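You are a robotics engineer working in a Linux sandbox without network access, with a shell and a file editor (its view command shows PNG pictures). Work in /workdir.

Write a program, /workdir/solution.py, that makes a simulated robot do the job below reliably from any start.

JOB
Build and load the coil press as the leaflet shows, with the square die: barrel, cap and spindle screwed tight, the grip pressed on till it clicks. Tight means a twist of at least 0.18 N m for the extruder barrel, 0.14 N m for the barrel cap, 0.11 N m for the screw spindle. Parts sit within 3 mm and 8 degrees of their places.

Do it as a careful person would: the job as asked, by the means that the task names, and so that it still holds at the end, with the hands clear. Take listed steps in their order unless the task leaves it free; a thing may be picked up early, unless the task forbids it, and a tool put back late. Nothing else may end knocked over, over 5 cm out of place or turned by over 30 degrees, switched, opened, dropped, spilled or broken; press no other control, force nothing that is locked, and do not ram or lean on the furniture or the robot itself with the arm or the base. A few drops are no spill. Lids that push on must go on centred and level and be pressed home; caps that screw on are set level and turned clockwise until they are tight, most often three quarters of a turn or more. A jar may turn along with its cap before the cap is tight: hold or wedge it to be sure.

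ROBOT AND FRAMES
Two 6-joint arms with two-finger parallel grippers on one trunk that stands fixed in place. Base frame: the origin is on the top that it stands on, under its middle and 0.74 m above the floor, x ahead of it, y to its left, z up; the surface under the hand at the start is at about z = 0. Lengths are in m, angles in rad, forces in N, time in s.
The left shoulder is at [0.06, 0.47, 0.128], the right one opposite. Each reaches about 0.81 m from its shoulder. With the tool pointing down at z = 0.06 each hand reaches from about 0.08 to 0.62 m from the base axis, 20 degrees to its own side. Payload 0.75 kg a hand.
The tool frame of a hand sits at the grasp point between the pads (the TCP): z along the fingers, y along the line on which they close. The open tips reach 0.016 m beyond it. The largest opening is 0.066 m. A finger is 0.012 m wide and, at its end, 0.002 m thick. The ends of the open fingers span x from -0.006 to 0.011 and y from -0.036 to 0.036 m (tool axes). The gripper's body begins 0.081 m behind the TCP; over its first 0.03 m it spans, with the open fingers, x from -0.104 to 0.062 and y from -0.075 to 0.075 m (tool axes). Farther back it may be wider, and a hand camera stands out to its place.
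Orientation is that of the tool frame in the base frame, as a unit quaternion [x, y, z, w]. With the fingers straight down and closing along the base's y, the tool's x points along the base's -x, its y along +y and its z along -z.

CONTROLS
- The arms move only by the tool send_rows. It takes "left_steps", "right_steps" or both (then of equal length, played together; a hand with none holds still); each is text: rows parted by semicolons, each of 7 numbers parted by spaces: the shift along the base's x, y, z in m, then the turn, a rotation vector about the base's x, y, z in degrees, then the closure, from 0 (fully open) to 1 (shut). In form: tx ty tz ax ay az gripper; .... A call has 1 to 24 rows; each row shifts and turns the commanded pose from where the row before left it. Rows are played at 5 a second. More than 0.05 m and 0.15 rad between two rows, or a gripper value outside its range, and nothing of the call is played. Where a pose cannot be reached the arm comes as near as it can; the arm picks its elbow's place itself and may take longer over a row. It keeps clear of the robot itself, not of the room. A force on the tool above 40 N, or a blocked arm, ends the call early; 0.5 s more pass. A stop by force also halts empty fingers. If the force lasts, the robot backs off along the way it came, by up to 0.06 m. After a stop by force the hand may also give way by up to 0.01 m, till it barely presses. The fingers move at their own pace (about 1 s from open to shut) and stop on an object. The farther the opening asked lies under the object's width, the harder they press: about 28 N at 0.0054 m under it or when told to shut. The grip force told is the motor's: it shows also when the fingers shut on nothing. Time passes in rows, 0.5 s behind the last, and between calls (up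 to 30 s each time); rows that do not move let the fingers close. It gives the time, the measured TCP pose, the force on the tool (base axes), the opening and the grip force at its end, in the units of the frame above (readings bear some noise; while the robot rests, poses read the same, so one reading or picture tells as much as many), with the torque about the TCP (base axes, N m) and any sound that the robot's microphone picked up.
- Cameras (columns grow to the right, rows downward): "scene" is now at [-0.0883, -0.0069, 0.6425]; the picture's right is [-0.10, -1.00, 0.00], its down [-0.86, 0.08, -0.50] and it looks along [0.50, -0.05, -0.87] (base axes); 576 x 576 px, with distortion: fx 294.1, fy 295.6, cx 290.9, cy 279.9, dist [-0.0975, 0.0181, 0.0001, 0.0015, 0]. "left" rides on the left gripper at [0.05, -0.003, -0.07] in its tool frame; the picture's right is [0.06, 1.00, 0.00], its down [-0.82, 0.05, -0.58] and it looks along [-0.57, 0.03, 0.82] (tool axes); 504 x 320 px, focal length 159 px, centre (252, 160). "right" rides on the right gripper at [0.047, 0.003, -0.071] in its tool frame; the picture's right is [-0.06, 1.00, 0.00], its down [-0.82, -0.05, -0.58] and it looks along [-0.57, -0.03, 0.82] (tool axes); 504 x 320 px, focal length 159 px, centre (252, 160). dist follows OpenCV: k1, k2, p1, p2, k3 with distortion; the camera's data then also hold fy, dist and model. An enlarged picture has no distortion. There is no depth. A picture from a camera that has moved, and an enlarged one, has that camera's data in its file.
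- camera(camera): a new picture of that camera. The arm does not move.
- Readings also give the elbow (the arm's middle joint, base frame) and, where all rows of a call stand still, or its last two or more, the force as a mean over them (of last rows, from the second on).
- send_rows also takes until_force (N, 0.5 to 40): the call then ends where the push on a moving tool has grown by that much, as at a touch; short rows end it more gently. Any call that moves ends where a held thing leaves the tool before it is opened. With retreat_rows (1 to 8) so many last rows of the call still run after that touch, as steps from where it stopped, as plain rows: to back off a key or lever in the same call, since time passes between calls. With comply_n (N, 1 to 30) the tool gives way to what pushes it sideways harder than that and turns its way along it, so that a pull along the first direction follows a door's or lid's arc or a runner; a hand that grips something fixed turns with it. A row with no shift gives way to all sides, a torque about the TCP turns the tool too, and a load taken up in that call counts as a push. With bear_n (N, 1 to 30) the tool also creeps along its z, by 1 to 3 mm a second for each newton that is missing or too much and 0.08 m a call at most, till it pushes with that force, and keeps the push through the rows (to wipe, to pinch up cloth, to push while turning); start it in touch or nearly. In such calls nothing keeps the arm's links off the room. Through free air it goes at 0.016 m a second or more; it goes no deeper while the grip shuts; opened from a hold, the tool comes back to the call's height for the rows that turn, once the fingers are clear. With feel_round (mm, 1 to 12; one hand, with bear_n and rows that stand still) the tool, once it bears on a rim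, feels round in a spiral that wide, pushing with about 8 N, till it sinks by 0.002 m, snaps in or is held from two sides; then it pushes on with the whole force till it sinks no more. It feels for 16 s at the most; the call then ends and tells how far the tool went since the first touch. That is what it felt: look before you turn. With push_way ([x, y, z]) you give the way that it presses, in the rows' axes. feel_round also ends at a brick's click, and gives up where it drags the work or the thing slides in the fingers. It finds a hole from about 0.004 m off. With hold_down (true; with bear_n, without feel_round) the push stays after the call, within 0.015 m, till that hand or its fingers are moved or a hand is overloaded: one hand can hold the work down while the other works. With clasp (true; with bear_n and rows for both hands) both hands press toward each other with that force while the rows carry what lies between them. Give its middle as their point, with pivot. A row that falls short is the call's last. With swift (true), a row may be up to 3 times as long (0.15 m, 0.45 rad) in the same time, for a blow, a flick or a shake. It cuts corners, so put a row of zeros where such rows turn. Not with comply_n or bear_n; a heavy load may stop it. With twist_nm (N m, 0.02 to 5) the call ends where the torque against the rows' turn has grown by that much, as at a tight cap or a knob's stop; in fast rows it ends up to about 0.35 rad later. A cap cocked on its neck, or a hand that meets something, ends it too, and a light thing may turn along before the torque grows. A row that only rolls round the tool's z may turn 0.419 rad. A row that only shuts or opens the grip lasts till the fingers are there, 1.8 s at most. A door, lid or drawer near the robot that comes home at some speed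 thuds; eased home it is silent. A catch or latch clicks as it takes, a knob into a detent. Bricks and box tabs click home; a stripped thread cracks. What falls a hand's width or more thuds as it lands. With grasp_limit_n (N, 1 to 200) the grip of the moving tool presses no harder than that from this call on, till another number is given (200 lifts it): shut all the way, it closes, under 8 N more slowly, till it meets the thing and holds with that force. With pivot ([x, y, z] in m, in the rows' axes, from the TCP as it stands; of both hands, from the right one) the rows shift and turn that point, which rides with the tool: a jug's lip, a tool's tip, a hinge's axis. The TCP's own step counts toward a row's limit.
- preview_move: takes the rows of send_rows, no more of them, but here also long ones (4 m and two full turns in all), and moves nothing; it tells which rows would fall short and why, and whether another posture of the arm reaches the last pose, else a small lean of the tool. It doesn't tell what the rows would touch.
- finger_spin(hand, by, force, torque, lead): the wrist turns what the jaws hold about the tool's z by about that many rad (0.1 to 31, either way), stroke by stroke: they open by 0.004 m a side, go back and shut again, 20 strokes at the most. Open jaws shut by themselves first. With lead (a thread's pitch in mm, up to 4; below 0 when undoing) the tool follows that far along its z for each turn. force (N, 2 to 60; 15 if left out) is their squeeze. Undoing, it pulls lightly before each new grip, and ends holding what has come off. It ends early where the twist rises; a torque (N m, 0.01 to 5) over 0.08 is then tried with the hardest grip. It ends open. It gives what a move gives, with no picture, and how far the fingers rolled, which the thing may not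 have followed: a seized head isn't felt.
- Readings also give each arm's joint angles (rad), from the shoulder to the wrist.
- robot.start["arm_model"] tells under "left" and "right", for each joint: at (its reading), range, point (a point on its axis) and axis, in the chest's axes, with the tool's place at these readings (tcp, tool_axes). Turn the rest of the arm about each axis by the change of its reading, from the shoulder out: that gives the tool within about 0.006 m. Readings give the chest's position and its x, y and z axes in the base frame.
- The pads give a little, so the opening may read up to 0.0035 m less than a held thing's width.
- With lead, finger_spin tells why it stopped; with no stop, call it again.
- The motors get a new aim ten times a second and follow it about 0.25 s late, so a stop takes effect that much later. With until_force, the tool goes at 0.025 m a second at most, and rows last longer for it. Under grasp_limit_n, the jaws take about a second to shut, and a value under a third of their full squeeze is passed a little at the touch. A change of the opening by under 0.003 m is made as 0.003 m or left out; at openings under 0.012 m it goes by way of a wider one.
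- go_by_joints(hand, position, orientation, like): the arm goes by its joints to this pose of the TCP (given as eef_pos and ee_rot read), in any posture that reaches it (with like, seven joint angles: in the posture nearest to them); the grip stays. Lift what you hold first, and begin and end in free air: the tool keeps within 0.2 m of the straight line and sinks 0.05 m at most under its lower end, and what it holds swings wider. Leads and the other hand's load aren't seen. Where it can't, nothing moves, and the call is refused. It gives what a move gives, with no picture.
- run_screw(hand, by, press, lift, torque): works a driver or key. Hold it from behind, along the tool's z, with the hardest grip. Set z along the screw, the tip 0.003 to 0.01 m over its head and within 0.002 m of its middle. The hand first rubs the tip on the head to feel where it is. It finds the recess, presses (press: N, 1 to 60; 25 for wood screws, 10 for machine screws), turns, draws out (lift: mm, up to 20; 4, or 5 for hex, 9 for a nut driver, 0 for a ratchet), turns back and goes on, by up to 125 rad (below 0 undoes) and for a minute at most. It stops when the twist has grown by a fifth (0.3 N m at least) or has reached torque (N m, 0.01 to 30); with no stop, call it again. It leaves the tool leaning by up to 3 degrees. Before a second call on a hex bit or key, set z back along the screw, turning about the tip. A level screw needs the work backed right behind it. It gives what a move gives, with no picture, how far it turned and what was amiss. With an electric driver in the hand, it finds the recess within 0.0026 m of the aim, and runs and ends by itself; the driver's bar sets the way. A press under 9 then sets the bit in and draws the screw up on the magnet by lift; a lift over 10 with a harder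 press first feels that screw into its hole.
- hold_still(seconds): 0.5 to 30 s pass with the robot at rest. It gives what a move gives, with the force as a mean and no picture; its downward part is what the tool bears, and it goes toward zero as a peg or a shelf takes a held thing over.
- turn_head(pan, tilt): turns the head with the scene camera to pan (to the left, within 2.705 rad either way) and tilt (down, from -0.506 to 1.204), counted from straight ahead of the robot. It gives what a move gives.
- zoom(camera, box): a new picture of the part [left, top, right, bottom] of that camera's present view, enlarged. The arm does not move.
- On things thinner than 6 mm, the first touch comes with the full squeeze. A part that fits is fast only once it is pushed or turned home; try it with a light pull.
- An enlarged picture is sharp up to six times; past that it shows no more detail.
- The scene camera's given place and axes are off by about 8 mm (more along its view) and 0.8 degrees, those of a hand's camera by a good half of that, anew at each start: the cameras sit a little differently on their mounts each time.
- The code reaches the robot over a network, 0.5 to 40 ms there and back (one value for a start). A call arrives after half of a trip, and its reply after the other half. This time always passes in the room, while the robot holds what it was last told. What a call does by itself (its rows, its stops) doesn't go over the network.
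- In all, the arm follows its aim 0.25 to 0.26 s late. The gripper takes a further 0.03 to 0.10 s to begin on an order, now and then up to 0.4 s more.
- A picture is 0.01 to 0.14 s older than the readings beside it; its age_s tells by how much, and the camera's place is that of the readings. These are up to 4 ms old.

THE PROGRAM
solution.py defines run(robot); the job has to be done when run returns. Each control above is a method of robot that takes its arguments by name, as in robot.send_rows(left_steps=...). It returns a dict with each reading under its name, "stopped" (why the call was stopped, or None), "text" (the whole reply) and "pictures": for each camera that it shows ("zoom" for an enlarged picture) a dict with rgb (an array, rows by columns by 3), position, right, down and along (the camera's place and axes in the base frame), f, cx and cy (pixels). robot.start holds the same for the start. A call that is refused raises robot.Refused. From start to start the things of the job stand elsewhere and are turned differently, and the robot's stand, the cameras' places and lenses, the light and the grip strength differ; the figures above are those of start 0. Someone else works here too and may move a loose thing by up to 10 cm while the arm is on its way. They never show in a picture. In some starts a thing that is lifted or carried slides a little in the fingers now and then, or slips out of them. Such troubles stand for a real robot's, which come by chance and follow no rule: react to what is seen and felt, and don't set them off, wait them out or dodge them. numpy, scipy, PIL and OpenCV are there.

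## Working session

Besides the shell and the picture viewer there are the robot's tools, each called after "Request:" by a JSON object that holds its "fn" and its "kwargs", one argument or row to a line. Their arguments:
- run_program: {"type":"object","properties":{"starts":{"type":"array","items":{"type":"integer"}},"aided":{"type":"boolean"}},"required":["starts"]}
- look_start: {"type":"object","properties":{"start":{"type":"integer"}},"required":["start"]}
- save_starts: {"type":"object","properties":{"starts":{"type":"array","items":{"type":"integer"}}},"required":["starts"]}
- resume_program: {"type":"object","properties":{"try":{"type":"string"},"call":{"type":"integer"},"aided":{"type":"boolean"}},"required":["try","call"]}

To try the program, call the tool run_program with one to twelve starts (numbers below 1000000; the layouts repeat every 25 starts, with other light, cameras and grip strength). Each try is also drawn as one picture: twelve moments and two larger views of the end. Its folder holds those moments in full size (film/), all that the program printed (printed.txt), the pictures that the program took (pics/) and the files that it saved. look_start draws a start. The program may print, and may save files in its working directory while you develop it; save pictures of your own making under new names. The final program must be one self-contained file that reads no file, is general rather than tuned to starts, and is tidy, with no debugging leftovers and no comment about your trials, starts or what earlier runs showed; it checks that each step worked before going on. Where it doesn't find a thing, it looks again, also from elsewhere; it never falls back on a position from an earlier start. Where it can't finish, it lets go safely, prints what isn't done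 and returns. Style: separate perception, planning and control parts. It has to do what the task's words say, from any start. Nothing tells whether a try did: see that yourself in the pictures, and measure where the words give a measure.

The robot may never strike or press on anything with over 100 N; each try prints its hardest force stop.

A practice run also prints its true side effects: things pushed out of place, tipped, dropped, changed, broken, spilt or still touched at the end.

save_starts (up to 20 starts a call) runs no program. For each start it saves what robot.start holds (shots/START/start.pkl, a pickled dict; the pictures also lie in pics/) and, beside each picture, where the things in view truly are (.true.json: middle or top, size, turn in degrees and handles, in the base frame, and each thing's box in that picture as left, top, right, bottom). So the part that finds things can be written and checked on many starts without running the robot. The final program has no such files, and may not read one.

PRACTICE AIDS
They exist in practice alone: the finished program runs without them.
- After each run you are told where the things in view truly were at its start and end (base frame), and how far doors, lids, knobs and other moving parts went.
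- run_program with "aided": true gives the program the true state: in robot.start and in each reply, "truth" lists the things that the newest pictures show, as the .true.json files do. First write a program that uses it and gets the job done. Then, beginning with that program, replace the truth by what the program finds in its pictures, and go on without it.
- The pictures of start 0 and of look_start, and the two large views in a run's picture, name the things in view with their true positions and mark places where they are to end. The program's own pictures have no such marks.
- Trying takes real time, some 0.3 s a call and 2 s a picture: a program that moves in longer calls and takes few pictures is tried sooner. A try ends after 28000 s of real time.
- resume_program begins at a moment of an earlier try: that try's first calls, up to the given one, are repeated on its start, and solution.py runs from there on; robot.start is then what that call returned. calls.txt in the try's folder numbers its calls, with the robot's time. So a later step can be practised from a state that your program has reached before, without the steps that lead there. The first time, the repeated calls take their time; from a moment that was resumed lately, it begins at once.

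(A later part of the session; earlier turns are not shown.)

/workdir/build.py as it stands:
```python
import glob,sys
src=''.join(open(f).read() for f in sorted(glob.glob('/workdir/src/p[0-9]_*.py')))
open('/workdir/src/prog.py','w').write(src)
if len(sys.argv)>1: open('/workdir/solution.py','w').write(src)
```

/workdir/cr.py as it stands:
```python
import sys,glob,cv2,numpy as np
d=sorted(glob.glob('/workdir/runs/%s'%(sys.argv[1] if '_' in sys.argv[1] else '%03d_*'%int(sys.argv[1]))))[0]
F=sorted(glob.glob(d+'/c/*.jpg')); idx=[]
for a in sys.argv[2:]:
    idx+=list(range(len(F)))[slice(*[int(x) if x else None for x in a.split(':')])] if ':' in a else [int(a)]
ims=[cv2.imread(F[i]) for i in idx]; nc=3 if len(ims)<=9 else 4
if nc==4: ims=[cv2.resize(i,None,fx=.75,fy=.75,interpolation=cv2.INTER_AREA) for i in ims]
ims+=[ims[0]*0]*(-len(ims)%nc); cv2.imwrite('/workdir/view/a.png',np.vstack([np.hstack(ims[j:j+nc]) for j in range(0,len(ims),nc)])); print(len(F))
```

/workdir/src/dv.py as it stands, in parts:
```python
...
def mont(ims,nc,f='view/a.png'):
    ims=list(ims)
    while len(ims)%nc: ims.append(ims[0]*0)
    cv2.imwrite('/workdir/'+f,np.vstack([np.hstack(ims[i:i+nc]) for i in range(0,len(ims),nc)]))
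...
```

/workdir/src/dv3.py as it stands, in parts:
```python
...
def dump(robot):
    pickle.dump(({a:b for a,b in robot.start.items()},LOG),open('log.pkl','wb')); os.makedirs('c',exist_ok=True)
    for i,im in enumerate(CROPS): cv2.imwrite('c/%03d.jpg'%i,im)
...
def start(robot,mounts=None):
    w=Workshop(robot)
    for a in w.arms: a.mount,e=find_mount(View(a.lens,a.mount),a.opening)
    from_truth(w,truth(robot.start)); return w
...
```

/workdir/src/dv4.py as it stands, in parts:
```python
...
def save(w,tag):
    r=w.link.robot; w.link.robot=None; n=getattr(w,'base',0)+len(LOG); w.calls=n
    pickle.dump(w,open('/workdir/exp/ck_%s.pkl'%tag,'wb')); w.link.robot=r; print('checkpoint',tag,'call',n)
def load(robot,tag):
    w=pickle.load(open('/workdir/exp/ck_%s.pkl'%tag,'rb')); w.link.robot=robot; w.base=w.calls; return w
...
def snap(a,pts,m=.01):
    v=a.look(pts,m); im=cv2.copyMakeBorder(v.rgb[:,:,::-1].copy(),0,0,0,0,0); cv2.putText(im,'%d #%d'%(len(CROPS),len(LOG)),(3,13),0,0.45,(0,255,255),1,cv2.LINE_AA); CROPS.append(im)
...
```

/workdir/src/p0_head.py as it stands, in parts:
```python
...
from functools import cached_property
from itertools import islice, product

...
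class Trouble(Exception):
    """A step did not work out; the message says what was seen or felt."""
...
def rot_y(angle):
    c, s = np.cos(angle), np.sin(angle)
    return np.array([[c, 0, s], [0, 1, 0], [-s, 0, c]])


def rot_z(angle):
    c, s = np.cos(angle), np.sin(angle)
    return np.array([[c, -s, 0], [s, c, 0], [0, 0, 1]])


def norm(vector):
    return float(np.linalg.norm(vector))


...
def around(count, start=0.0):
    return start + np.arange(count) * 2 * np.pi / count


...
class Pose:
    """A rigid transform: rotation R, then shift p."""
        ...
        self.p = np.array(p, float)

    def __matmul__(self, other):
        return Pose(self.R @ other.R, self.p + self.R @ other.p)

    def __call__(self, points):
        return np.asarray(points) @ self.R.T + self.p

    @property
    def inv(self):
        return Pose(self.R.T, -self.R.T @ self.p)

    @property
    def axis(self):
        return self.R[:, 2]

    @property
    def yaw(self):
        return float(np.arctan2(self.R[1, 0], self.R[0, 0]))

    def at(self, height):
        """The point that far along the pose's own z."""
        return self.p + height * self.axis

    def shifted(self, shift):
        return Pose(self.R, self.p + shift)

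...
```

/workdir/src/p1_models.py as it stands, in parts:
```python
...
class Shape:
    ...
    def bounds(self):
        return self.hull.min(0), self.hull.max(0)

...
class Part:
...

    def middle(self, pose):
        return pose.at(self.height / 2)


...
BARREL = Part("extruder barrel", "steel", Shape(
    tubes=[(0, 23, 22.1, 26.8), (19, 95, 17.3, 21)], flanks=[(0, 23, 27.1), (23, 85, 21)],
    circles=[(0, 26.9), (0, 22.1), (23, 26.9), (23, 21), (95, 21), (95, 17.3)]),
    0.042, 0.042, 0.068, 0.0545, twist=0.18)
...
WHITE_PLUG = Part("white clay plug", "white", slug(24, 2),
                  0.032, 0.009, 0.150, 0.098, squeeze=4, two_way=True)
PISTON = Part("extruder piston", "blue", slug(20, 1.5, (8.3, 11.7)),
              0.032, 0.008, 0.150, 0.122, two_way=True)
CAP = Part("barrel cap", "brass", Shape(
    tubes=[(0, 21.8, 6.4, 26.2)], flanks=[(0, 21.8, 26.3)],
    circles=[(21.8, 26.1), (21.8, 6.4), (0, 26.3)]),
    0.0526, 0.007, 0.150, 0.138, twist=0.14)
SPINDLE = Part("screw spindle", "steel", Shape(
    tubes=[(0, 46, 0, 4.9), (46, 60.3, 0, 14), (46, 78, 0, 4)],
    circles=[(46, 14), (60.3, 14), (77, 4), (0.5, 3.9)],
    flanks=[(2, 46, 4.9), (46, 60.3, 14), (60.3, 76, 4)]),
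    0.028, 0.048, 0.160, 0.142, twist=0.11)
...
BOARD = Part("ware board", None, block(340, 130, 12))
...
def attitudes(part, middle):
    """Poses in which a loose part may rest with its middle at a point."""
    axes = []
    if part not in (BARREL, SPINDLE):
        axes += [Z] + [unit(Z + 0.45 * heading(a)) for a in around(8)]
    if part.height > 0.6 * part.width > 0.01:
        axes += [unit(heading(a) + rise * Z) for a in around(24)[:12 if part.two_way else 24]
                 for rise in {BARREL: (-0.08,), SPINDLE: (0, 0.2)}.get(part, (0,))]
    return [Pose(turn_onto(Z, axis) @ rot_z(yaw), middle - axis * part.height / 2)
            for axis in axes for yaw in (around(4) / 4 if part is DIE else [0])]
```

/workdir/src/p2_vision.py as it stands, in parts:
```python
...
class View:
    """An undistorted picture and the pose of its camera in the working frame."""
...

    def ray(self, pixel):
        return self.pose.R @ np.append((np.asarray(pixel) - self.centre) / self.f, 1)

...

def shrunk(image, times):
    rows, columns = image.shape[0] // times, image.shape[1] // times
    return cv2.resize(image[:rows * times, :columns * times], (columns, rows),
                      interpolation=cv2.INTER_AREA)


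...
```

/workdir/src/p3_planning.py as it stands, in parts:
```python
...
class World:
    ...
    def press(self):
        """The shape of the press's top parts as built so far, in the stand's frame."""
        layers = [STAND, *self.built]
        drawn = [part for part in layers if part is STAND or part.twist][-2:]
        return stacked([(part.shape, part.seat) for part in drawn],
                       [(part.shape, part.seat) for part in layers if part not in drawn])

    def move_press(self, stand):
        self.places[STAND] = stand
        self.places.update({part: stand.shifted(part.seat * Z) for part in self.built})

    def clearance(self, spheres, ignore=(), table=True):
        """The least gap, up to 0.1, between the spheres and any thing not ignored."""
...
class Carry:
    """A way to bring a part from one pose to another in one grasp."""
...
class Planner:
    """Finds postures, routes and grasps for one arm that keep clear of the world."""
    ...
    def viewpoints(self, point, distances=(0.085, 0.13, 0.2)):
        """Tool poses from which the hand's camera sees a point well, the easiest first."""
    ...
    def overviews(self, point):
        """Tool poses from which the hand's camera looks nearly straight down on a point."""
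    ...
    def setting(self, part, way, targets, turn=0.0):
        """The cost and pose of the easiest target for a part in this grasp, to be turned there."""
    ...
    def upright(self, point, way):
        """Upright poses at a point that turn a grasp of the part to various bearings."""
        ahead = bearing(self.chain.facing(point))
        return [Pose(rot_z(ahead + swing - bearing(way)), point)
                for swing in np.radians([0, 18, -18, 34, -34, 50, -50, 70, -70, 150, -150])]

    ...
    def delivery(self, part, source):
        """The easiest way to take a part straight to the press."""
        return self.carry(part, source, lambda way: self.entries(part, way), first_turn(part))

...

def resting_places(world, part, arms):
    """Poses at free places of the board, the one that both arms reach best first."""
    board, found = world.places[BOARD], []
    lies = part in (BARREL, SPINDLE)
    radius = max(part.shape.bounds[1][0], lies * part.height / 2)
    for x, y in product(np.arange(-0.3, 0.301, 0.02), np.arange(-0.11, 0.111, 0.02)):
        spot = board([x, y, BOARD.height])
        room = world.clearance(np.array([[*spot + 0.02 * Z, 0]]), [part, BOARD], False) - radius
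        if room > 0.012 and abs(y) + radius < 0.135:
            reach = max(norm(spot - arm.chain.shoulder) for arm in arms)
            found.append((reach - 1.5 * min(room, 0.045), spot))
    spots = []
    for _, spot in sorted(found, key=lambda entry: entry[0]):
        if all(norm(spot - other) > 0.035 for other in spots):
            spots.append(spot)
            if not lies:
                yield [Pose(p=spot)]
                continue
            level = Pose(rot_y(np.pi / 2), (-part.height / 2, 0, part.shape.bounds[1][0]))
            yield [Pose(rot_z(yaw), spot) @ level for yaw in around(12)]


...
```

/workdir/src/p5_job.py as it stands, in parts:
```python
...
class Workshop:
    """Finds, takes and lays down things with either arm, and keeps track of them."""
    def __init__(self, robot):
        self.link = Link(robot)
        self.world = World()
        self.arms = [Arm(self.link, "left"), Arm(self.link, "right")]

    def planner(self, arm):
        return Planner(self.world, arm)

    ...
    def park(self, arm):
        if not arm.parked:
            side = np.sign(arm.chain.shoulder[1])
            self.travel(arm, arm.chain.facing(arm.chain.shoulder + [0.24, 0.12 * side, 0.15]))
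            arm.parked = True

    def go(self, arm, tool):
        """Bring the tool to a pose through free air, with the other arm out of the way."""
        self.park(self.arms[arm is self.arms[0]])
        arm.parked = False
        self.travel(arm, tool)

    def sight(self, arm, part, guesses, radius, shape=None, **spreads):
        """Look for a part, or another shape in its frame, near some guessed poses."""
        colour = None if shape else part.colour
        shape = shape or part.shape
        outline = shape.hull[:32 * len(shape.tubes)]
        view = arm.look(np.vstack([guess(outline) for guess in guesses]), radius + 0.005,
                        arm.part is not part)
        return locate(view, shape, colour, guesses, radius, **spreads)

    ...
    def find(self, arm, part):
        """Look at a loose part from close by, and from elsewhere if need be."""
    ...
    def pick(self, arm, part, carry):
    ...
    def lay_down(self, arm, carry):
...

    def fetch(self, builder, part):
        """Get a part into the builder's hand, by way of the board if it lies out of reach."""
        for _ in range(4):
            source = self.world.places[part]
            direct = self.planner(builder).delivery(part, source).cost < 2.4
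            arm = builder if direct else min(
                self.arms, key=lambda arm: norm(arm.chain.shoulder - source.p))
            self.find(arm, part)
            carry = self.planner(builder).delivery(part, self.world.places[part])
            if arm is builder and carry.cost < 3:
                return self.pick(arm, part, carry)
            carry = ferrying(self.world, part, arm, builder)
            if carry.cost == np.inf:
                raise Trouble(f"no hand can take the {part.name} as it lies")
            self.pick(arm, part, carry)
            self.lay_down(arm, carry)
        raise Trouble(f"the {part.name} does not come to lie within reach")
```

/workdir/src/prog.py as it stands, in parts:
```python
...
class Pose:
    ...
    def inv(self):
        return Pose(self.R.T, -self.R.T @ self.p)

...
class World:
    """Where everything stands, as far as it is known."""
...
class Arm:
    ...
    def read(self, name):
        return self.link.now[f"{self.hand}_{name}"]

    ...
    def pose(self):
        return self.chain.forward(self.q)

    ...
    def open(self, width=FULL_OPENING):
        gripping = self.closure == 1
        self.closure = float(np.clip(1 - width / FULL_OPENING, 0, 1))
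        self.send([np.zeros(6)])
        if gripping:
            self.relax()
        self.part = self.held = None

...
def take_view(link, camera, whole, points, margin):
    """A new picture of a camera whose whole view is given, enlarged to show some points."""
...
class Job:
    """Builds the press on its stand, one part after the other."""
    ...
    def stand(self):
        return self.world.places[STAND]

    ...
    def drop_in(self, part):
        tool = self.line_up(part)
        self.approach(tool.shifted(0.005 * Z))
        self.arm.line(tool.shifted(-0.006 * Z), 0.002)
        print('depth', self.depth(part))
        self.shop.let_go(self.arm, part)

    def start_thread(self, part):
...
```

Request:
{"fn": "resume_program", "kwargs": {
  "try": "030_start0",
  "call": 421
}}

```text
start 0: the program crashed; ended at 685 s after 32 calls; force stops 0; side effects: none; picture: runs/031_start0/film.png
truly, at the start (base frame, m): extruder stand middle [0.53, -0.075, 0.046], turned 90.0 degrees; sealing ring middle [0.49, -0.345, 0.023], turned 90.0 degrees; square die middle [0.58, -0.295, 0.023], turned 90.0 degrees; terracotta clay plug middle [0.366, 0.052, 0.018], turned -136.0 degrees; white clay plug middle [0.351, 0.12, 0.016], turned 93.0 degrees; extruder piston middle [0.573, 0.119, 0.022], turned -99.0 degrees; extruder barrel middle [0.436, -0.255, 0.037], turned -52.0 degrees; barrel cap middle [0.395, -0.042, 0.023], turned 157.0 degrees; screw spindle middle [0.446, 0.288, 0.012], turned 10.0 degrees; black hand grip middle [0.549, 0.27, 0.021], turned 152.0 degrees; coil press leaflet middle [0.207, -0.02, 0.133], turned 91.0 degrees; coil press ware board middle [0.51, -0.075, 0.02], turned 90.0 degrees; strap die middle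 [0.58, -0.225, 0.023], turned 90.0 degrees; teal t-shirt middle [0.382, 0.415, 0.035], its own corners (two of the hem, then the upper outer ends) [[0.462, 0.409, 0.002], [0.383, 0.389, 0.001], [0.364, 0.513, 0.001], [0.442, 0.342, 0.003]], the middle of its top edge [0.289, 0.467, 0.002], 18% lying open; round die middle [0.58, -0.365, 0.023], turned 90.0 degrees; blue towel middle [0.323, -0.541, 0.019], its own corners [[0.266, -0.623, 0.001], [0.216, -0.476, 0.002], [0.312, -0.466, 0.029], [0.437, -0.581, 0.001]], 25% lying open
truly, at the end (base frame, m): extruder stand middle [0.53, -0.075, 0.046], turned 90.0 degrees; white clay plug middle [0.351, 0.12, 0.016], turned 93.0 degrees; extruder piston middle [0.573, 0.119, 0.022], turned -99.0 degrees; extruder barrel middle [0.53, -0.075, 0.114], turned -10.0 degrees; barrel cap middle [0.395, -0.042, 0.023], turned 157.0 degrees; screw spindle middle [0.446, 0.288, 0.012], turned 10.0 degrees; black hand grip middle [0.549, 0.271, 0.02], turned 152.0 degrees; coil press leaflet middle [0.207, -0.02, 0.133], turned 91.0 degrees; coil press ware board middle [0.51, -0.075, 0.02], turned 90.0 degrees; teal t-shirt middle [0.382, 0.415, 0.035], its own corners (two of the hem, then the upper outer ends) [[0.462, 0.409, 0.002], [0.383, 0.389, 0.001], [0.364, 0.513, 0.001], [0.442, 0.342, 0.003]], the middle of its top edge [0.289, 0.467, 0.002], 18% lying open; folded teal t-shirt middle [0.545, 0.668, 0.031], turned 91.0 degrees; folded teal t-shirt middle [0.537, 0.663, 0.01], turned 89.0 degrees
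 c0 #6 r lay plug [370.3  50.8   6.6][-0.5   0.01  0.87] e0.86 c0.98 s1.00
 c1 #10 r lay plug [372.4  51.    8.4][-0.51  0.02  0.86] e0.81 c1.00 s1.00
 c2 #15 r lay plug [372.2  51.2  43.7][-0.49 -0.01  0.87] e0.77 c1.00 s0.81
pick r terracotta clay plug cost 1.2 lean 40 tool [-0.01  0.45 -0.89] held [12.4 -0.3 22. ][-0.62  0.01 -0.79] op 0.0314 -> [528.9 -75.1 164.4][0. 0. 1.]
 c3 #17 r stand [527.6 -77.1  14.2][0.   0.01 1.  ] e0.73 c1.00 s0.87
 c4 #19 r lay plug [526.  -75.5 191.5][-0.01 -0.01  1.  ] e0.84 c1.00 s0.80
depth 0.0057846489342537055
39
 c5 #29 r lay plug [529.8 -77.2  93.1][-0.12  0.06  0.99] e0.30 c1.00 s1.00
checkpoint clay call 450
 c6 #32 r lay plug [337.8 117.   15.2][1.   0.04 0.  ] e0.76 c0.62 s1.00
Traceback (most recent call last):
  File "solution.py", line 7, in run
    w.fetch(a,part); J.drop_in(part); a.open()
    ~~~~~~~^^^^^^^^
  File "/workdir/src/prog.py", line 1334, in fetch
    raise Trouble(f"no hand can take the {part.name} as it lies")
prog.Trouble: no hand can take the white clay plug as it lies
```

```bash
cd /workdir; python3 cr.py 31 1:
```

```text
7
```

View /workdir/view/a.png

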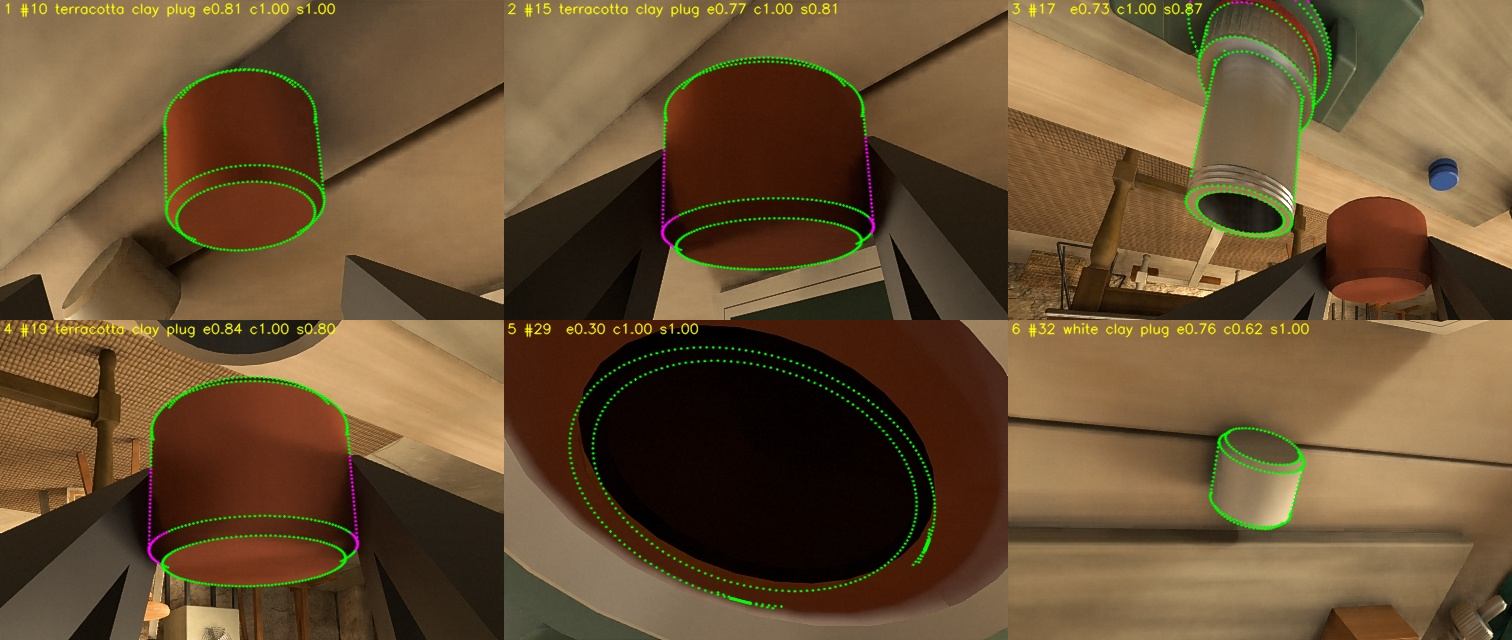

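```bash
cd /workdir; python3 - <<'E'
p='src/p3_planning.py'; s=open(p).read()
a=s.index('def resting_places(')
s=s[:a]+'''def free_spots(world, part, arms):
    """Places of the board with room for a part, the one that the arms reach best first."""
    board, found = world.places[BOARD], []
    radius = max(part.shape.bounds[1][0], part.height / 2)
    for x, y in product(np.arange(-0.3, 0.301, 0.02), np.arange(-0.11, 0.111, 0.02)):
        spot = board([x, y, BOARD.height])
        room = world.clearance(np.array([[*spot + 0.02 * Z, 0]]), [part, BOARD], False) - radius
        if room > 0.012 and abs(y) + radius < 0.135:
            reach = max(norm(spot - arm.chain.shoulder) for arm in arms)
            found.append((reach - 1.5 * min(room, 0.045), spot))
    spots = []
    for _, spot in sorted(found, key=lambda entry: entry[0]):
        if all(norm(spot - other) > 0.035 for other in spots):
            spots.append(spot)
    return spots[:10]


def ferrying(world, part, arm, builder):
    """The easiest way for an arm to lay a part where the builder can take it to the press."""
    mover, taker = Planner(world, arm), Planner(world, builder)
    spots = free_spots(world, part, [arm, builder])
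    level = Pose(rot_y(np.pi / 2), (-part.height / 2, 0, part.shape.bounds[1][0]))
    choices = [[Pose(p=spot)] for spot in spots if part.stands]
    choices += [[Pose(rot_z(yaw), spot) @ level for yaw in around(12)]
                for spot in spots if part.lies]
    best = Carry(np.inf, None, None, None)
    for count, rests in enumerate(choices):
        if best.cost < 2.2 + 0.4 * count:
            break
        for rest in rests:
            def targets(way):
                return mover.upright(rest.p, way) if rest.axis[2] > 0.9 else [rest]

            if arm.part:
                cost, target = mover.setting(part, arm.held.inv, targets(arm.held.inv))
                carry = Carry(1.5 * cost, None, arm.held.inv, target)
            else:
                carry = mover.carry(part, world.places[part], targets)
            if carry.cost + 0.5 < best.cost:
                carry.cost += taker.delivery(part, rest).cost
                best = min(best, carry, key=lambda c: c.cost)
    return best
'''
open(p,'w').write(s)
p='src/p0_head.py'; s=open(p).read(); s=s.replace("import islice, product","import product"); open(p,'w').write(s)
p='src/p1_models.py'; s=open(p).read()
s=s.replace('''    def middle(self, pose):''','''    @property
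    def stands(self):
        """Whether it rests on its end when loose."""
        return self.height < 0.05

    @property
    def lies(self):
        """Whether it can rest on its side."""
        return self.height > 0.6 * self.width > 0.01

    def middle(self, pose):''')
s=s.replace("    if part not in (BARREL, SPINDLE):\n","    if part is not SPINDLE:\n").replace("    if part.height > 0.6 * part.width > 0.01:\n","    if part.lies:\n")
open(p,'w').write(s)
p='src/p5_job.py'; s=open(p).read()
a=s.index('    def fetch(')
s=s[:a]+'''    def pass_on(self, builder, part):
        """Take a loose part with the builder's hand, or else lay it where that can be done."""
        source = self.world.places[part]
        arms = sorted(self.arms, key=lambda arm: norm(arm.chain.shoulder - source.p))
        if self.planner(builder).delivery(part, source).cost < 2.4:
            arms.sort(key=lambda arm: arm is not builder)
        for arm in arms:
            if not self.planner(arm).viewpoints(source.p):
                continue
            self.find(arm, part)
            if arm is builder:
                carry = self.planner(arm).delivery(part, self.world.places[part])
                if carry.cost < 3:
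                    return self.pick(arm, part, carry)
            carry = ferrying(self.world, part, arm, builder)
            if carry.cost < np.inf:
                self.pick(arm, part, carry)
                return self.lay_down(arm, carry)
        raise Trouble(f"no hand can take the {part.name} as it lies")

    def fetch(self, builder, part):
        for _ in range(4):
            if builder.part is part:
                return
            self.pass_on(builder, part)
'''
open(p,'w').write(s)
E
cat >> src/dv5.py <<'E'
_f=prog.ferrying
def ferry2(*a):
    t=time.time(); r=_f(*a); print('ferry',a[2].hand,'%.1f s cost %.1f'%(time.time()-t,r.cost)); return r
prog.ferrying=ferry2
E
cat > solution.py <<'E'
import sys; sys.path.insert(0,'/workdir/src')
from dv5 import *
def run(robot):
    try:
        w=load(robot,'clay'); A,a=w.arms; W=w.world; J=Job(w,a); W.move_press(J.stand)
        for part in (WHITE_PLUG,PISTON):
            w.fetch(a,part); J.drop_in(part); a.open()
            v=w.planner(a).overviews(J.stand.at(.15)); w.go(a,v[0]); snap(a,np.array([J.stand.at(.15),J.stand.at(.1)]),.03); W.built.append(part); W.move_press(J.stand); save(w,part.colour)
        w.fetch(a,CAP); save(w,'capheld'); J.start_thread(CAP); snap(a,np.array([J.stand.at(.15)]),.04); save(w,'cap1')
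    finally: dump(robot)
E
python3 build.py
```

```text
(no output)
```

Request:
{"fn": "resume_program", "kwargs": {
  "try": "031_start0",
  "call": 450
}}

```text
start 0: the program crashed; ended at 830 s after 63 calls; force stops 0; side effects: none; picture: runs/032_start0/film.png
truly, at the start (base frame, m): extruder stand middle [0.53, -0.075, 0.046], turned 90.0 degrees; sealing ring middle [0.49, -0.345, 0.023], turned 90.0 degrees; square die middle [0.58, -0.295, 0.023], turned 90.0 degrees; terracotta clay plug middle [0.366, 0.052, 0.018], turned -136.0 degrees; white clay plug middle [0.351, 0.12, 0.016], turned 93.0 degrees; extruder piston middle [0.573, 0.119, 0.022], turned -99.0 degrees; extruder barrel middle [0.436, -0.255, 0.037], turned -52.0 degrees; barrel cap middle [0.395, -0.042, 0.023], turned 157.0 degrees; screw spindle middle [0.446, 0.288, 0.012], turned 10.0 degrees; black hand grip middle [0.549, 0.27, 0.021], turned 152.0 degrees; coil press leaflet middle [0.207, -0.02, 0.133], turned 91.0 degrees; coil press ware board middle [0.51, -0.075, 0.02], turned 90.0 degrees; strap die middle [0.58, -0.225, 0.023], turned 90.0 degrees; teal t-shirt middle [0.382, 0.415, 0.035], its own corners (two of the hem, then the upper outer ends) [[0.462, 0.409, 0.002], [0.383, 0.389, 0.001], [0.364, 0.513, 0.001], [0.442, 0.342, 0.003]], the middle of its top edge [0.289, 0.467, 0.002], 18% lying open; round die middle [0.58, -0.365, 0.023], turned 90.0 degrees; blue towel middle [0.323, -0.541, 0.019], its own corners [[0.266, -0.623, 0.001], [0.216, -0.476, 0.002], [0.312, -0.466, 0.029], [0.437, -0.581, 0.001]], 25% lying open
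truly, at the end (base frame, m): extruder stand middle [0.53, -0.075, 0.046], turned 90.0 degrees; sealing ring middle [0.529, -0.074, 0.064], turned 58.0 degrees; terracotta clay plug middle [0.53, -0.074, 0.098], turned 117.0 degrees; extruder piston middle [0.521, 0.162, 0.022], turned -93.0 degrees; extruder barrel middle [0.53, -0.075, 0.114], turned -10.0 degrees; barrel cap middle [0.395, -0.042, 0.023], turned 157.0 degrees; screw spindle middle [0.446, 0.288, 0.012], turned 10.0 degrees; black hand grip middle [0.549, 0.271, 0.02], turned 152.0 degrees; blue towel middle [0.323, -0.541, 0.019], its own corners [[0.266, -0.623, 0.001], [0.216, -0.476, 0.002], [0.312, -0.466, 0.029], [0.437, -0.581, 0.001]], 25% lying open; coil press ware board middle [0.51, -0.075, 0.02], turned 90.0 degrees; teal t-shirt middle [0.382, 0.415, 0.035], its own corners (two of the hem, then the upper outer ends) [[0.462, 0.409, 0.002], [0.383, 0.389, 0.001], [0.364, 0.513, 0.001], [0.442, 0.342, 0.003]], the middle of its top edge [0.289, 0.467, 0.002], 18% lying open; coil press leaflet middle [0.207, -0.02, 0.133], turned 91.0 degrees; strap die middle [0.58, -0.225, 0.023], turned 90.0 degrees; round die middle [0.58, -0.365, 0.023], turned 90.0 degrees
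 c0 #3 r lay plug [337.8 117.4  15.1][1.   0.04 0.  ] e0.77 c0.71 s1.00
ferry right 9.0 s cost inf
 c1 #9 l lay plug [339.6 119.6  18.5][ 1.    0.03 -0.02] e0.77 c0.83 s1.00
ferry left 0.4 s cost 2.3
 c2 #12 l lay plug [339.7 119.7  17.7][1.   0.04 0.  ] e0.72 c1.00 s1.00
 c3 #19 l lay plug [338.5 119.3  54.7][ 1.    0.03 -0.01] e0.73 c1.00 s0.83
pick l white clay plug cost 2.3 lean 56 tool [-0.57 -0.02 -0.82] held [16.2  0.2 20.6][-0.83 -0.01 -0.56] op 0.0311 -> [400.  45.  12.][0. 0. 1.]
 c4 #22 l lay plug [401.6  44.2  59.9][-0.01  0.02  1.  ] e0.73 c1.00 s0.82
 c5 #32 r lay plug [398.5  43.5  13. ][0. 0. 1.] e0.85 c0.76 s1.00
 c6 #35 r lay plug [399.5  42.6  13.1][-0.    0.02  1.  ] e0.78 c1.00 s1.00
 c7 #40 r lay plug [401.2  43.8  47. ][0.   0.03 1.  ] e0.86 c1.00 s0.82
pick r white clay plug cost 0.7 lean 40 tool [ 0.    0.64 -0.77] held [11.5 -0.3 22.3][-0.66  0.01 -0.75] op 0.0314 -> [528.1 -76.3 164.2][0. 0. 1.]
 c8 #42 r stand [527.9 -76.6  13.9][0.   0.01 1.  ] e0.76 c1.00 s0.96
 c9 #44 r lay plug [526.7 -75.8 184. ][0. 0. 1.] e0.83 c1.00 s0.82
depth 0.005799975472404906
checkpoint white call 504
 c11 #60 l r piston [530.3 125.5  -2.5][-0.4   0.03  0.92] e0.14 c0.07 s0.89
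 c12 #63 l r piston [545.6 150.2   9. ][-0.17  0.26  0.95] e0.28 c0.27 s0.96
Traceback (most recent call last):
  File "solution.py", line 7, in run
    w.fetch(a,part); J.drop_in(part); a.open()
    ~~~~~~~^^^^^^^^
  File "/workdir/src/prog.py", line 1354, in fetch
    self.pass_on(builder, part)
    ~~~~~~~~~~~~^^^^^^^^^^^^^^^
  File "/workdir/src/prog.py", line 1339, in pass_on
    self.find(arm, part)
    ~~~~~~~~~^^^^^^^^^^^
  File "/workdir/src/prog.py", line 1277, in find
    raise Trouble(f"the {part.name} is not where it was seen")
prog.Trouble: the extruder piston is not where it was seen
```

```bash
cd /workdir
python3 - <<'E'
p='src/p2_vision.py'; s=open(p).read()
s=s.replace('''def shrunk(''','''def overhead(views, low, high, grain=0.0008):
    """Views from one place, joined to a view straight down on the table from low to high."""
    eye = views[0].pose.p
    columns, rows = np.round((np.subtract(high, low) / grain)[::-1]).astype(int)
    cy, cx = (np.array(high) - eye[:2]) / grain
    whole = View({"rgb": np.zeros((rows, columns, 3), np.uint8), "f": eye[2] / grain,
                  "cx": cx, "cy": cy}, Pose(np.column_stack([-Y, -X, -Z]), eye))
    whole.free[:] = 0
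    for view in sorted(views, key=lambda view: view.f):
        warp = whole.matrix @ whole.pose.R.T @ view.pose.R @ np.linalg.inv(view.matrix)
        inside = cv2.warpPerspective(np.pad(view.free[3:-3, 3:-3], 3), warp, (columns, rows)) > 0
        whole.rgb[inside] = cv2.warpPerspective(view.rgb, warp, (columns, rows))[inside]
        whole.free[inside] = 1
    return whole


def shrunk(''',1)
s=s.replace('''    def ray(self''','''    @property
    def matrix(self):
        return np.array([[self.f, 0, self.centre[0]], [0, self.f, self.centre[1]], [0, 0, 1]])

    def ray(self''')
open(p,'w').write(s)
p='src/p5_job.py'; s=open(p).read()
s=s.replace('''    def sight(self''','''    def view_table(self, low, high):
        """The table between two corners as the scene camera sees it, with the arms aside."""
        for arm in self.arms:
            self.park(arm)
        xs, ys = (np.linspace(a, b, 2 + int((b - a) / 0.41)) for a, b in zip(low, high))
        tiles = [np.array([(x, y, 0) for x in xs[i:i + 2] for y in ys[j:j + 2]])
                 for i in range(len(xs) - 1) for j in range(len(ys) - 1)]
        return overhead([take_view(self.link, "scene", self.scene, tile, 0.012) for tile in tiles],
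                        low, high)

    def sight(self''')
s=s.replace('''        self.world = World()
''','''        self.world = World()
        self.scene = View(robot.start["pictures"]["scene"])
''')
open(p,'w').write(s)
E
cat > solution.py <<'E'
import sys; sys.path.insert(0,'/workdir/src')
from dv5 import *
def run(robot):
    w=Workshop(robot); v=w.view_table((-.02,-.6),(.8,.6)); pickle.dump(v,open('table.pkl','wb'))
E
python3 build.py
```

```text
(no output)
```

Request:
{"fn": "run_program", "kwargs": {
  "starts": [0,8,15,10,17,3]
}}

```text
start 0: the program ran to its end; ended at 18 s after 13 calls; force stops 0; side effects: none; picture: runs/033_start0/film.png
truly, at the start (base frame, m): extruder stand middle [0.53, -0.075, 0.046], turned 90.0 degrees; sealing ring middle [0.49, -0.345, 0.023], turned 90.0 degrees; square die middle [0.58, -0.295, 0.023], turned 90.0 degrees; terracotta clay plug middle [0.366, 0.052, 0.018], turned -136.0 degrees; white clay plug middle [0.351, 0.12, 0.016], turned 93.0 degrees; extruder piston middle [0.573, 0.119, 0.022], turned -99.0 degrees; extruder barrel middle [0.436, -0.255, 0.037], turned -52.0 degrees; barrel cap middle [0.395, -0.042, 0.023], turned 157.0 degrees; screw spindle middle [0.446, 0.288, 0.012], turned 10.0 degrees; black hand grip middle [0.549, 0.27, 0.021], turned 152.0 degrees; coil press leaflet middle [0.207, -0.02, 0.133], turned 91.0 degrees; coil press ware board middle [0.51, -0.075, 0.02], turned 90.0 degrees; strap die middle [0.58, -0.225, 0.023], turned 90.0 degrees; teal t-shirt middle [0.382, 0.415, 0.035], its own corners (two of the hem, then the upper outer ends) [[0.462, 0.409, 0.002], [0.383, 0.389, 0.001], [0.364, 0.513, 0.001], [0.442, 0.342, 0.003]], the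 middle of its top edge [0.289, 0.467, 0.002], 18% lying open; round die middle [0.58, -0.365, 0.023], turned 90.0 degrees; blue towel middle [0.323, -0.541, 0.019], its own corners [[0.266, -0.623, 0.001], [0.216, -0.476, 0.002], [0.312, -0.466, 0.029], [0.437, -0.581, 0.001]], 25% lying open
truly, at the end (base frame, m): extruder stand middle [0.53, -0.075, 0.046], turned 90.0 degrees; sealing ring middle [0.49, -0.345, 0.023], turned 90.0 degrees; square die middle [0.58, -0.295, 0.023], turned 90.0 degrees; terracotta clay plug middle [0.366, 0.052, 0.018], turned -136.0 degrees; white clay plug middle [0.351, 0.12, 0.016], turned 93.0 degrees; extruder piston middle [0.573, 0.119, 0.022], turned -99.0 degrees; extruder barrel middle [0.436, -0.255, 0.037], turned -52.0 degrees; barrel cap middle [0.395, -0.042, 0.023], turned 157.0 degrees; screw spindle middle [0.446, 0.288, 0.012], turned 10.0 degrees; black hand grip middle [0.549, 0.27, 0.021], turned 152.0 degrees; blue towel middle [0.323, -0.541, 0.019], its own corners [[0.266, -0.623, 0.001], [0.216, -0.476, 0.002], [0.312, -0.466, 0.029], [0.437, -0.581, 0.001]], 25% lying open; teal t-shirt middle [0.382, 0.415, 0.035], its own corners (two of the hem, then the upper outer ends) [[0.462, 0.409, 0.002], [0.383, 0.389, 0.001], [0.364, 0.513, 0.001], [0.442, 0.342, 0.003]], the middle of its top edge [0.289, 0.467, 0.002], 18% lying open; folded teal t-shirt middle [0.545, 0.668, 0.031], turned 91.0 degrees; folded teal t-shirt middle [0.537, 0.663, 0.01], turned 89.0 degrees; round die middle [0.58, -0.365, 0.023], turned 90.0 degrees

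start 8: the program ran to its end; ended at 18 s after 13 calls; force stops 0; side effects: none; picture: runs/033_start8/film.png
truly, at the start (base frame, m): extruder stand middle [0.17, -0.025, 0.046], turned -90.0 degrees; sealing ring middle [0.21, 0.245, 0.023], turned -90.0 degrees; square die middle [0.12, 0.195, 0.023], turned -90.0 degrees; terracotta clay plug middle [0.236, -0.213, 0.024], turned 29.0 degrees; white clay plug middle [0.13, -0.137, 0.024], turned 170.0 degrees; extruder piston middle [0.034, -0.185, 0.01], turned 180.0 degrees; extruder barrel middle [0.022, 0.281, 0.029], turned 123.0 degrees; barrel cap middle [0.33, -0.169, 0.02], turned 162.0 degrees; screw spindle middle [0.297, -0.283, 0.024], turned -8.0 degrees; black hand grip middle [0.194, -0.317, 0.022], turned -40.0 degrees; coil press leaflet middle [0.493, 0.004, 0.133], turned -88.0 degrees; coil press ware board middle [0.19, -0.025, 0.02], turned -90.0 degrees; strap die middle [0.12, 0.125, 0.023], turned -90.0 degrees; round die middle [0.12, 0.265, 0.023], turned -90.0 degrees; blue towel middle [0.377, 0.441, 0.019], its own corners [[0.434, 0.523, 0.001], [0.484, 0.376, 0.002], [0.388, 0.366, 0.029], [0.263, 0.481, 0.001]], 25% lying open; teal t-shirt middle [0.318, -0.515, 0.035], its own corners (two of the hem, then the upper outer ends) [[0.238, -0.509, 0.002], [0.317, -0.489, 0.001], [0.336, -0.613, 0.001], [0.258, -0.441, 0.003]], the middle of its top edge [0.411, -0.567, 0.002], 18% lying open
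truly, at the end (base frame, m): extruder stand middle [0.17, -0.025, 0.046], turned -90.0 degrees; sealing ring middle [0.21, 0.245, 0.023], turned -90.0 degrees; square die middle [0.12, 0.195, 0.023], turned -90.0 degrees; terracotta clay plug middle [0.236, -0.213, 0.024], turned 29.0 degrees; white clay plug middle [0.13, -0.137, 0.024], turned 170.0 degrees; extruder piston middle [0.034, -0.185, 0.01], turned 180.0 degrees; extruder barrel middle [0.022, 0.281, 0.029], turned 123.0 degrees; barrel cap middle [0.33, -0.169, 0.02], turned 162.0 degrees; screw spindle middle [0.297, -0.283, 0.024], turned -8.0 degrees; black hand grip middle [0.194, -0.317, 0.022], turned -40.0 degrees; teal t-shirt middle [0.318, -0.515, 0.035], its own corners (two of the hem, then the upper outer ends) [[0.238, -0.509, 0.002], [0.317, -0.489, 0.001], [0.336, -0.613, 0.001], [0.258, -0.441, 0.003]], the middle of its top edge [0.411, -0.567, 0.002], 18% lying open; blue towel middle [0.377, 0.441, 0.019], its own corners [[0.434, 0.523, 0.001], [0.484, 0.376, 0.002], [0.388, 0.366, 0.029], [0.263, 0.481, 0.001]], 25% lying open; folded teal t-shirt middle [0.155, -0.768, 0.031], turned -89.0 degrees; folded teal t-shirt middle [0.164, -0.763, 0.01], turned -91.0 degrees

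start 15: the program ran to its end; ended at 19 s after 13 calls; force stops 0; side effects: none; picture: runs/033_start15/film.png
truly, at the start (base frame, m): extruder stand middle [0.601, 0.149, 0.045], turned -8.0 degrees; sealing ring middle [0.485, -0.344, 0.023], turned 89.0 degrees; square die middle [0.576, -0.295, 0.023], turned 89.0 degrees; terracotta clay plug middle [0.352, 0.06, 0.016], turned 85.0 degrees; white clay plug middle [0.639, 0.034, 0.024], turned 112.0 degrees; extruder piston middle [0.438, 0.0, 0.022], turned 28.0 degrees; extruder barrel middle [0.403, -0.245, 0.037], turned -139.0 degrees; barrel cap middle [0.439, 0.123, 0.023], turned 2.0 degrees; screw spindle middle [0.407, 0.18, 0.024], turned -118.0 degrees; black hand grip middle [0.572, 0.278, 0.018], turned 115.0 degrees; coil press leaflet middle [0.223, -0.082, 0.133], turned 88.0 degrees; coil press ware board middle [0.509, -0.074, 0.02], turned 89.0 degrees; strap die middle [0.577, -0.225, 0.023], turned 89.0 degrees; teal t-shirt middle [0.382, 0.415, 0.035], its own corners (two of the hem, then the upper outer ends) [[0.462, 0.409, 0.002], [0.383, 0.389, 0.001], [0.364, 0.513, 0.001], [0.442, 0.341, 0.003]], the middle of its top edge [0.289, 0.467, 0.002], 18% lying open; round die middle [0.575, -0.365, 0.023], turned 89.0 degrees
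truly, at the end (base frame, m): extruder stand middle [0.601, 0.149, 0.045], turned -8.0 degrees; sealing ring middle [0.485, -0.344, 0.023], turned 89.0 degrees; square die middle [0.576, -0.295, 0.023], turned 89.0 degrees; terracotta clay plug middle [0.352, 0.06, 0.016], turned 85.0 degrees; white clay plug middle [0.639, 0.034, 0.024], turned 112.0 degrees; extruder piston middle [0.438, 0.0, 0.022], turned 28.0 degrees; extruder barrel middle [0.403, -0.245, 0.037], turned -139.0 degrees; barrel cap middle [0.439, 0.123, 0.023], turned 2.0 degrees; screw spindle middle [0.407, 0.18, 0.024], turned -118.0 degrees; black hand grip middle [0.572, 0.278, 0.018], turned 115.0 degrees; blue towel middle [0.322, -0.541, 0.019], its own corners [[0.266, -0.623, 0.001], [0.216, -0.476, 0.002], [0.312, -0.466, 0.029], [0.437, -0.581, 0.001]], 25% lying open; teal t-shirt middle [0.382, 0.415, 0.035], its own corners (two of the hem, then the upper outer ends) [[0.462, 0.409, 0.002], [0.383, 0.389, 0.001], [0.364, 0.513, 0.001], [0.442, 0.341, 0.003]], the middle of its top edge [0.289, 0.467, 0.002], 18% lying open; folded teal t-shirt middle [0.546, 0.668, 0.031], turned 91.0 degrees; folded teal t-shirt middle [0.537, 0.663, 0.01], turned 89.0 degrees; round die middle [0.575, -0.365, 0.023], turned 89.0 degrees

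start 10: the program ran to its end; ended at 19 s after 13 calls; force stops 0; side effects: none; picture: runs/033_start10/film.png
truly, at the start (base frame, m): extruder stand middle [0.479, -0.107, 0.046], turned 155.0 degrees; sealing ring middle [0.49, -0.345, 0.023], turned 90.0 degrees; square die middle [0.58, -0.295, 0.023], turned 90.0 degrees; terracotta clay plug middle [0.675, 0.029, 0.012], turned -36.0 degrees; white clay plug middle [0.417, 0.027, 0.024], turned 37.0 degrees; extruder piston middle [0.503, 0.048, 0.022], turned -107.0 degrees; extruder barrel middle [0.652, -0.33, 0.032], turned 6.0 degrees; barrel cap middle [0.408, 0.11, 0.023], turned 134.0 degrees; screw spindle middle [0.33, 0.238, 0.012], turned 159.0 degrees; black hand grip middle [0.583, 0.225, 0.022], turned -102.0 degrees; coil press leaflet middle [0.206, -0.119, 0.133], turned 102.0 degrees; coil press ware board middle [0.51, -0.075, 0.02], turned 90.0 degrees; teal t-shirt middle [0.382, 0.415, 0.035], its own corners (two of the hem, then the upper outer ends) [[0.462, 0.409, 0.002], [0.383, 0.389, 0.001], [0.364, 0.513, 0.001], [0.442, 0.342, 0.003]], the middle of its top edge [0.289, 0.467, 0.002], 18% lying open; strap die middle [0.58, -0.225, 0.023], turned 90.0 degrees; round die middle [0.58, -0.365, 0.023], turned 90.0 degrees; blue towel middle [0.323, -0.541, 0.019], its own corners [[0.266, -0.623, 0.001], [0.216, -0.476, 0.002], [0.312, -0.466, 0.029], [0.437, -0.581, 0.001]], 25% lying open
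truly, at the end (base frame, m): extruder stand middle [0.479, -0.107, 0.046], turned 155.0 degrees; sealing ring middle [0.49, -0.345, 0.023], turned 90.0 degrees; square die middle [0.58, -0.295, 0.023], turned 90.0 degrees; terracotta clay plug middle [0.675, 0.029, 0.012], turned -36.0 degrees; white clay plug middle [0.417, 0.027, 0.024], turned 37.0 degrees; extruder piston middle [0.503, 0.048, 0.022], turned -107.0 degrees; extruder barrel middle [0.652, -0.33, 0.032], turned 6.0 degrees; barrel cap middle [0.408, 0.11, 0.023], turned 134.0 degrees; screw spindle middle [0.33, 0.238, 0.012], turned 159.0 degrees; black hand grip middle [0.583, 0.225, 0.022], turned -102.0 degrees; blue towel middle [0.323, -0.541, 0.019], its own corners [[0.266, -0.623, 0.001], [0.216, -0.476, 0.002], [0.312, -0.466, 0.029], [0.437, -0.581, 0.001]], 25% lying open; teal t-shirt middle [0.382, 0.415, 0.035], its own corners (two of the hem, then the upper outer ends) [[0.462, 0.409, 0.002], [0.383, 0.389, 0.001], [0.364, 0.513, 0.001], [0.442, 0.342, 0.003]], the middle of its top edge [0.289, 0.467, 0.002], 18% lying open; folded teal t-shirt middle [0.545, 0.668, 0.031], turned 91.0 degrees; folded teal t-shirt middle [0.537, 0.663, 0.01], turned 89.0 degrees; round die middle [0.58, -0.365, 0.023], turned 90.0 degrees

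start 17: the program ran to its end; ended at 18 s after 13 calls; force stops 0; side effects: none; picture: runs/033_start17/film.png
truly, at the start (base frame, m): extruder stand middle [0.458, -0.138, 0.046], turned 168.0 degrees; sealing ring middle [0.49, -0.345, 0.023], turned 90.0 degrees; square die middle [0.58, -0.295, 0.023], turned 90.0 degrees; terracotta clay plug middle [0.413, 0.012, 0.024], turned 33.0 degrees; white clay plug middle [0.405, 0.127, 0.024], turned -30.0 degrees; extruder piston middle [0.664, 0.041, 0.01], turned 132.0 degrees; extruder barrel middle [0.388, -0.332, 0.032], turned 78.0 degrees; barrel cap middle [0.474, 0.154, 0.023], turned 17.0 degrees; screw spindle middle [0.475, 0.235, 0.024], turned -27.0 degrees; black hand grip middle [0.622, 0.198, 0.022], turned -170.0 degrees; coil press leaflet middle [0.245, -0.033, 0.133], turned 89.0 degrees; coil press ware board middle [0.51, -0.075, 0.02], turned 90.0 degrees; strap die middle [0.58, -0.225, 0.023], turned 90.0 degrees; round die middle [0.58, -0.365, 0.023], turned 90.0 degrees; blue towel middle [0.322, -0.541, 0.019], its own corners [[0.266, -0.623, 0.001], [0.216, -0.476, 0.002], [0.312, -0.466, 0.029], [0.437, -0.581, 0.001]], 25% lying open; teal t-shirt middle [0.382, 0.415, 0.035], its own corners (two of the hem, then the upper outer ends) [[0.462, 0.409, 0.002], [0.383, 0.389, 0.001], [0.364, 0.513, 0.001], [0.442, 0.341, 0.003]], the middle of its top edge [0.289, 0.467, 0.002], 18% lying open
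truly, at the end (base frame, m): extruder stand middle [0.458, -0.138, 0.046], turned 168.0 degrees; sealing ring middle [0.49, -0.345, 0.023], turned 90.0 degrees; square die middle [0.58, -0.295, 0.023], turned 90.0 degrees; terracotta clay plug middle [0.413, 0.012, 0.024], turned 33.0 degrees; white clay plug middle [0.405, 0.127, 0.024], turned -30.0 degrees; extruder piston middle [0.664, 0.041, 0.01], turned 132.0 degrees; extruder barrel middle [0.388, -0.332, 0.032], turned 78.0 degrees; barrel cap middle [0.474, 0.154, 0.023], turned 17.0 degrees; screw spindle middle [0.475, 0.235, 0.024], turned -27.0 degrees; black hand grip middle [0.622, 0.198, 0.022], turned -170.0 degrees; blue towel middle [0.322, -0.541, 0.019], its own corners [[0.266, -0.623, 0.001], [0.216, -0.476, 0.002], [0.312, -0.466, 0.029], [0.437, -0.581, 0.001]], 25% lying open; teal t-shirt middle [0.382, 0.415, 0.035], its own corners (two of the hem, then the upper outer ends) [[0.462, 0.409, 0.002], [0.383, 0.389, 0.001], [0.364, 0.513, 0.001], [0.442, 0.341, 0.003]], the middle of its top edge [0.289, 0.467, 0.002], 18% lying open; folded teal t-shirt middle [0.546, 0.668, 0.031], turned 91.0 degrees; folded teal t-shirt middle [0.537, 0.663, 0.01], turned 89.0 degrees; round die middle [0.58, -0.365, 0.023], turned 90.0 degrees

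start 3: the program ran to its end; ended at 18 s after 13 calls; force stops 0; side effects: none; picture: runs/033_start3/film.png
truly, at the start (base frame, m): extruder stand middle [0.531, -0.074, 0.046], turned 88.0 degrees; sealing ring middle [0.482, -0.342, 0.023], turned 88.0 degrees; square die middle [0.574, -0.295, 0.023], turned 88.0 degrees; terracotta clay plug middle [0.598, 0.073, 0.024], turned -154.0 degrees; white clay plug middle [0.43, 0.003, 0.024], turned 11.0 degrees; extruder piston middle [0.424, 0.062, 0.022], turned 95.0 degrees; extruder barrel middle [0.374, -0.285, 0.033], turned 148.0 degrees; barrel cap middle [0.499, 0.068, 0.023], turned 78.0 degrees; screw spindle middle [0.59, 0.272, 0.017], turned 106.0 degrees; black hand grip middle [0.529, 0.195, 0.022], turned -36.0 degrees; coil press leaflet middle [0.231, -0.064, 0.133], turned 88.0 degrees; strap die middle [0.576, -0.225, 0.023], turned 88.0 degrees; coil press ware board middle [0.511, -0.073, 0.02], turned 88.0 degrees; round die middle [0.571, -0.365, 0.023], turned 88.0 degrees; blue towel middle [0.322, -0.541, 0.019], its own corners [[0.266, -0.623, 0.001], [0.216, -0.476, 0.002], [0.312, -0.466, 0.029], [0.437, -0.581, 0.001]], 25% lying open; teal t-shirt middle [0.382, 0.415, 0.035], its own corners (two of the hem, then the upper outer ends) [[0.462, 0.409, 0.002], [0.383, 0.389, 0.001], [0.364, 0.513, 0.001], [0.442, 0.341, 0.003]], the middle of its top edge [0.289, 0.467, 0.002], 18% lying open
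truly, at the end (base frame, m): extruder stand middle [0.531, -0.074, 0.046], turned 88.0 degrees; sealing ring middle [0.482, -0.342, 0.023], turned 88.0 degrees; square die middle [0.574, -0.295, 0.023], turned 88.0 degrees; terracotta clay plug middle [0.598, 0.073, 0.024], turned -154.0 degrees; white clay plug middle [0.43, 0.003, 0.024], turned 11.0 degrees; extruder piston middle [0.424, 0.062, 0.022], turned 95.0 degrees; extruder barrel middle [0.374, -0.285, 0.033], turned 148.0 degrees; barrel cap middle [0.499, 0.068, 0.023], turned 78.0 degrees; screw spindle middle [0.59, 0.272, 0.017], turned 106.0 degrees; black hand grip middle [0.529, 0.195, 0.022], turned -36.0 degrees; blue towel middle [0.322, -0.541, 0.019], its own corners [[0.266, -0.623, 0.001], [0.216, -0.476, 0.002], [0.312, -0.466, 0.029], [0.437, -0.581, 0.001]], 25% lying open; teal t-shirt middle [0.382, 0.415, 0.035], its own corners (two of the hem, then the upper outer ends) [[0.462, 0.409, 0.002], [0.383, 0.389, 0.001], [0.364, 0.513, 0.001], [0.442, 0.341, 0.003]], the middle of its top edge [0.289, 0.467, 0.002], 18% lying open; folded teal t-shirt middle [0.546, 0.668, 0.031], turned 91.0 degrees; folded teal t-shirt middle [0.537, 0.663, 0.01], turned 89.0 degrees; round die middle [0.571, -0.365, 0.023], turned 88.0 degrees
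```

```bash
cd /workdir; python3 - <<'E'
import sys; sys.path.insert(0,'src')
from dv5 import *
ims=[]
for s in (0,8,15,10):
    v=pickle.load(open('runs/033_start%d/table.pkl'%s,'rb')); ims.append(cv2.resize(v.rgb[:,:,::-1],None,fx=.6,fy=.6,interpolation=cv2.INTER_AREA))
mont(ims,2)
E
```

```text
(no output)
```

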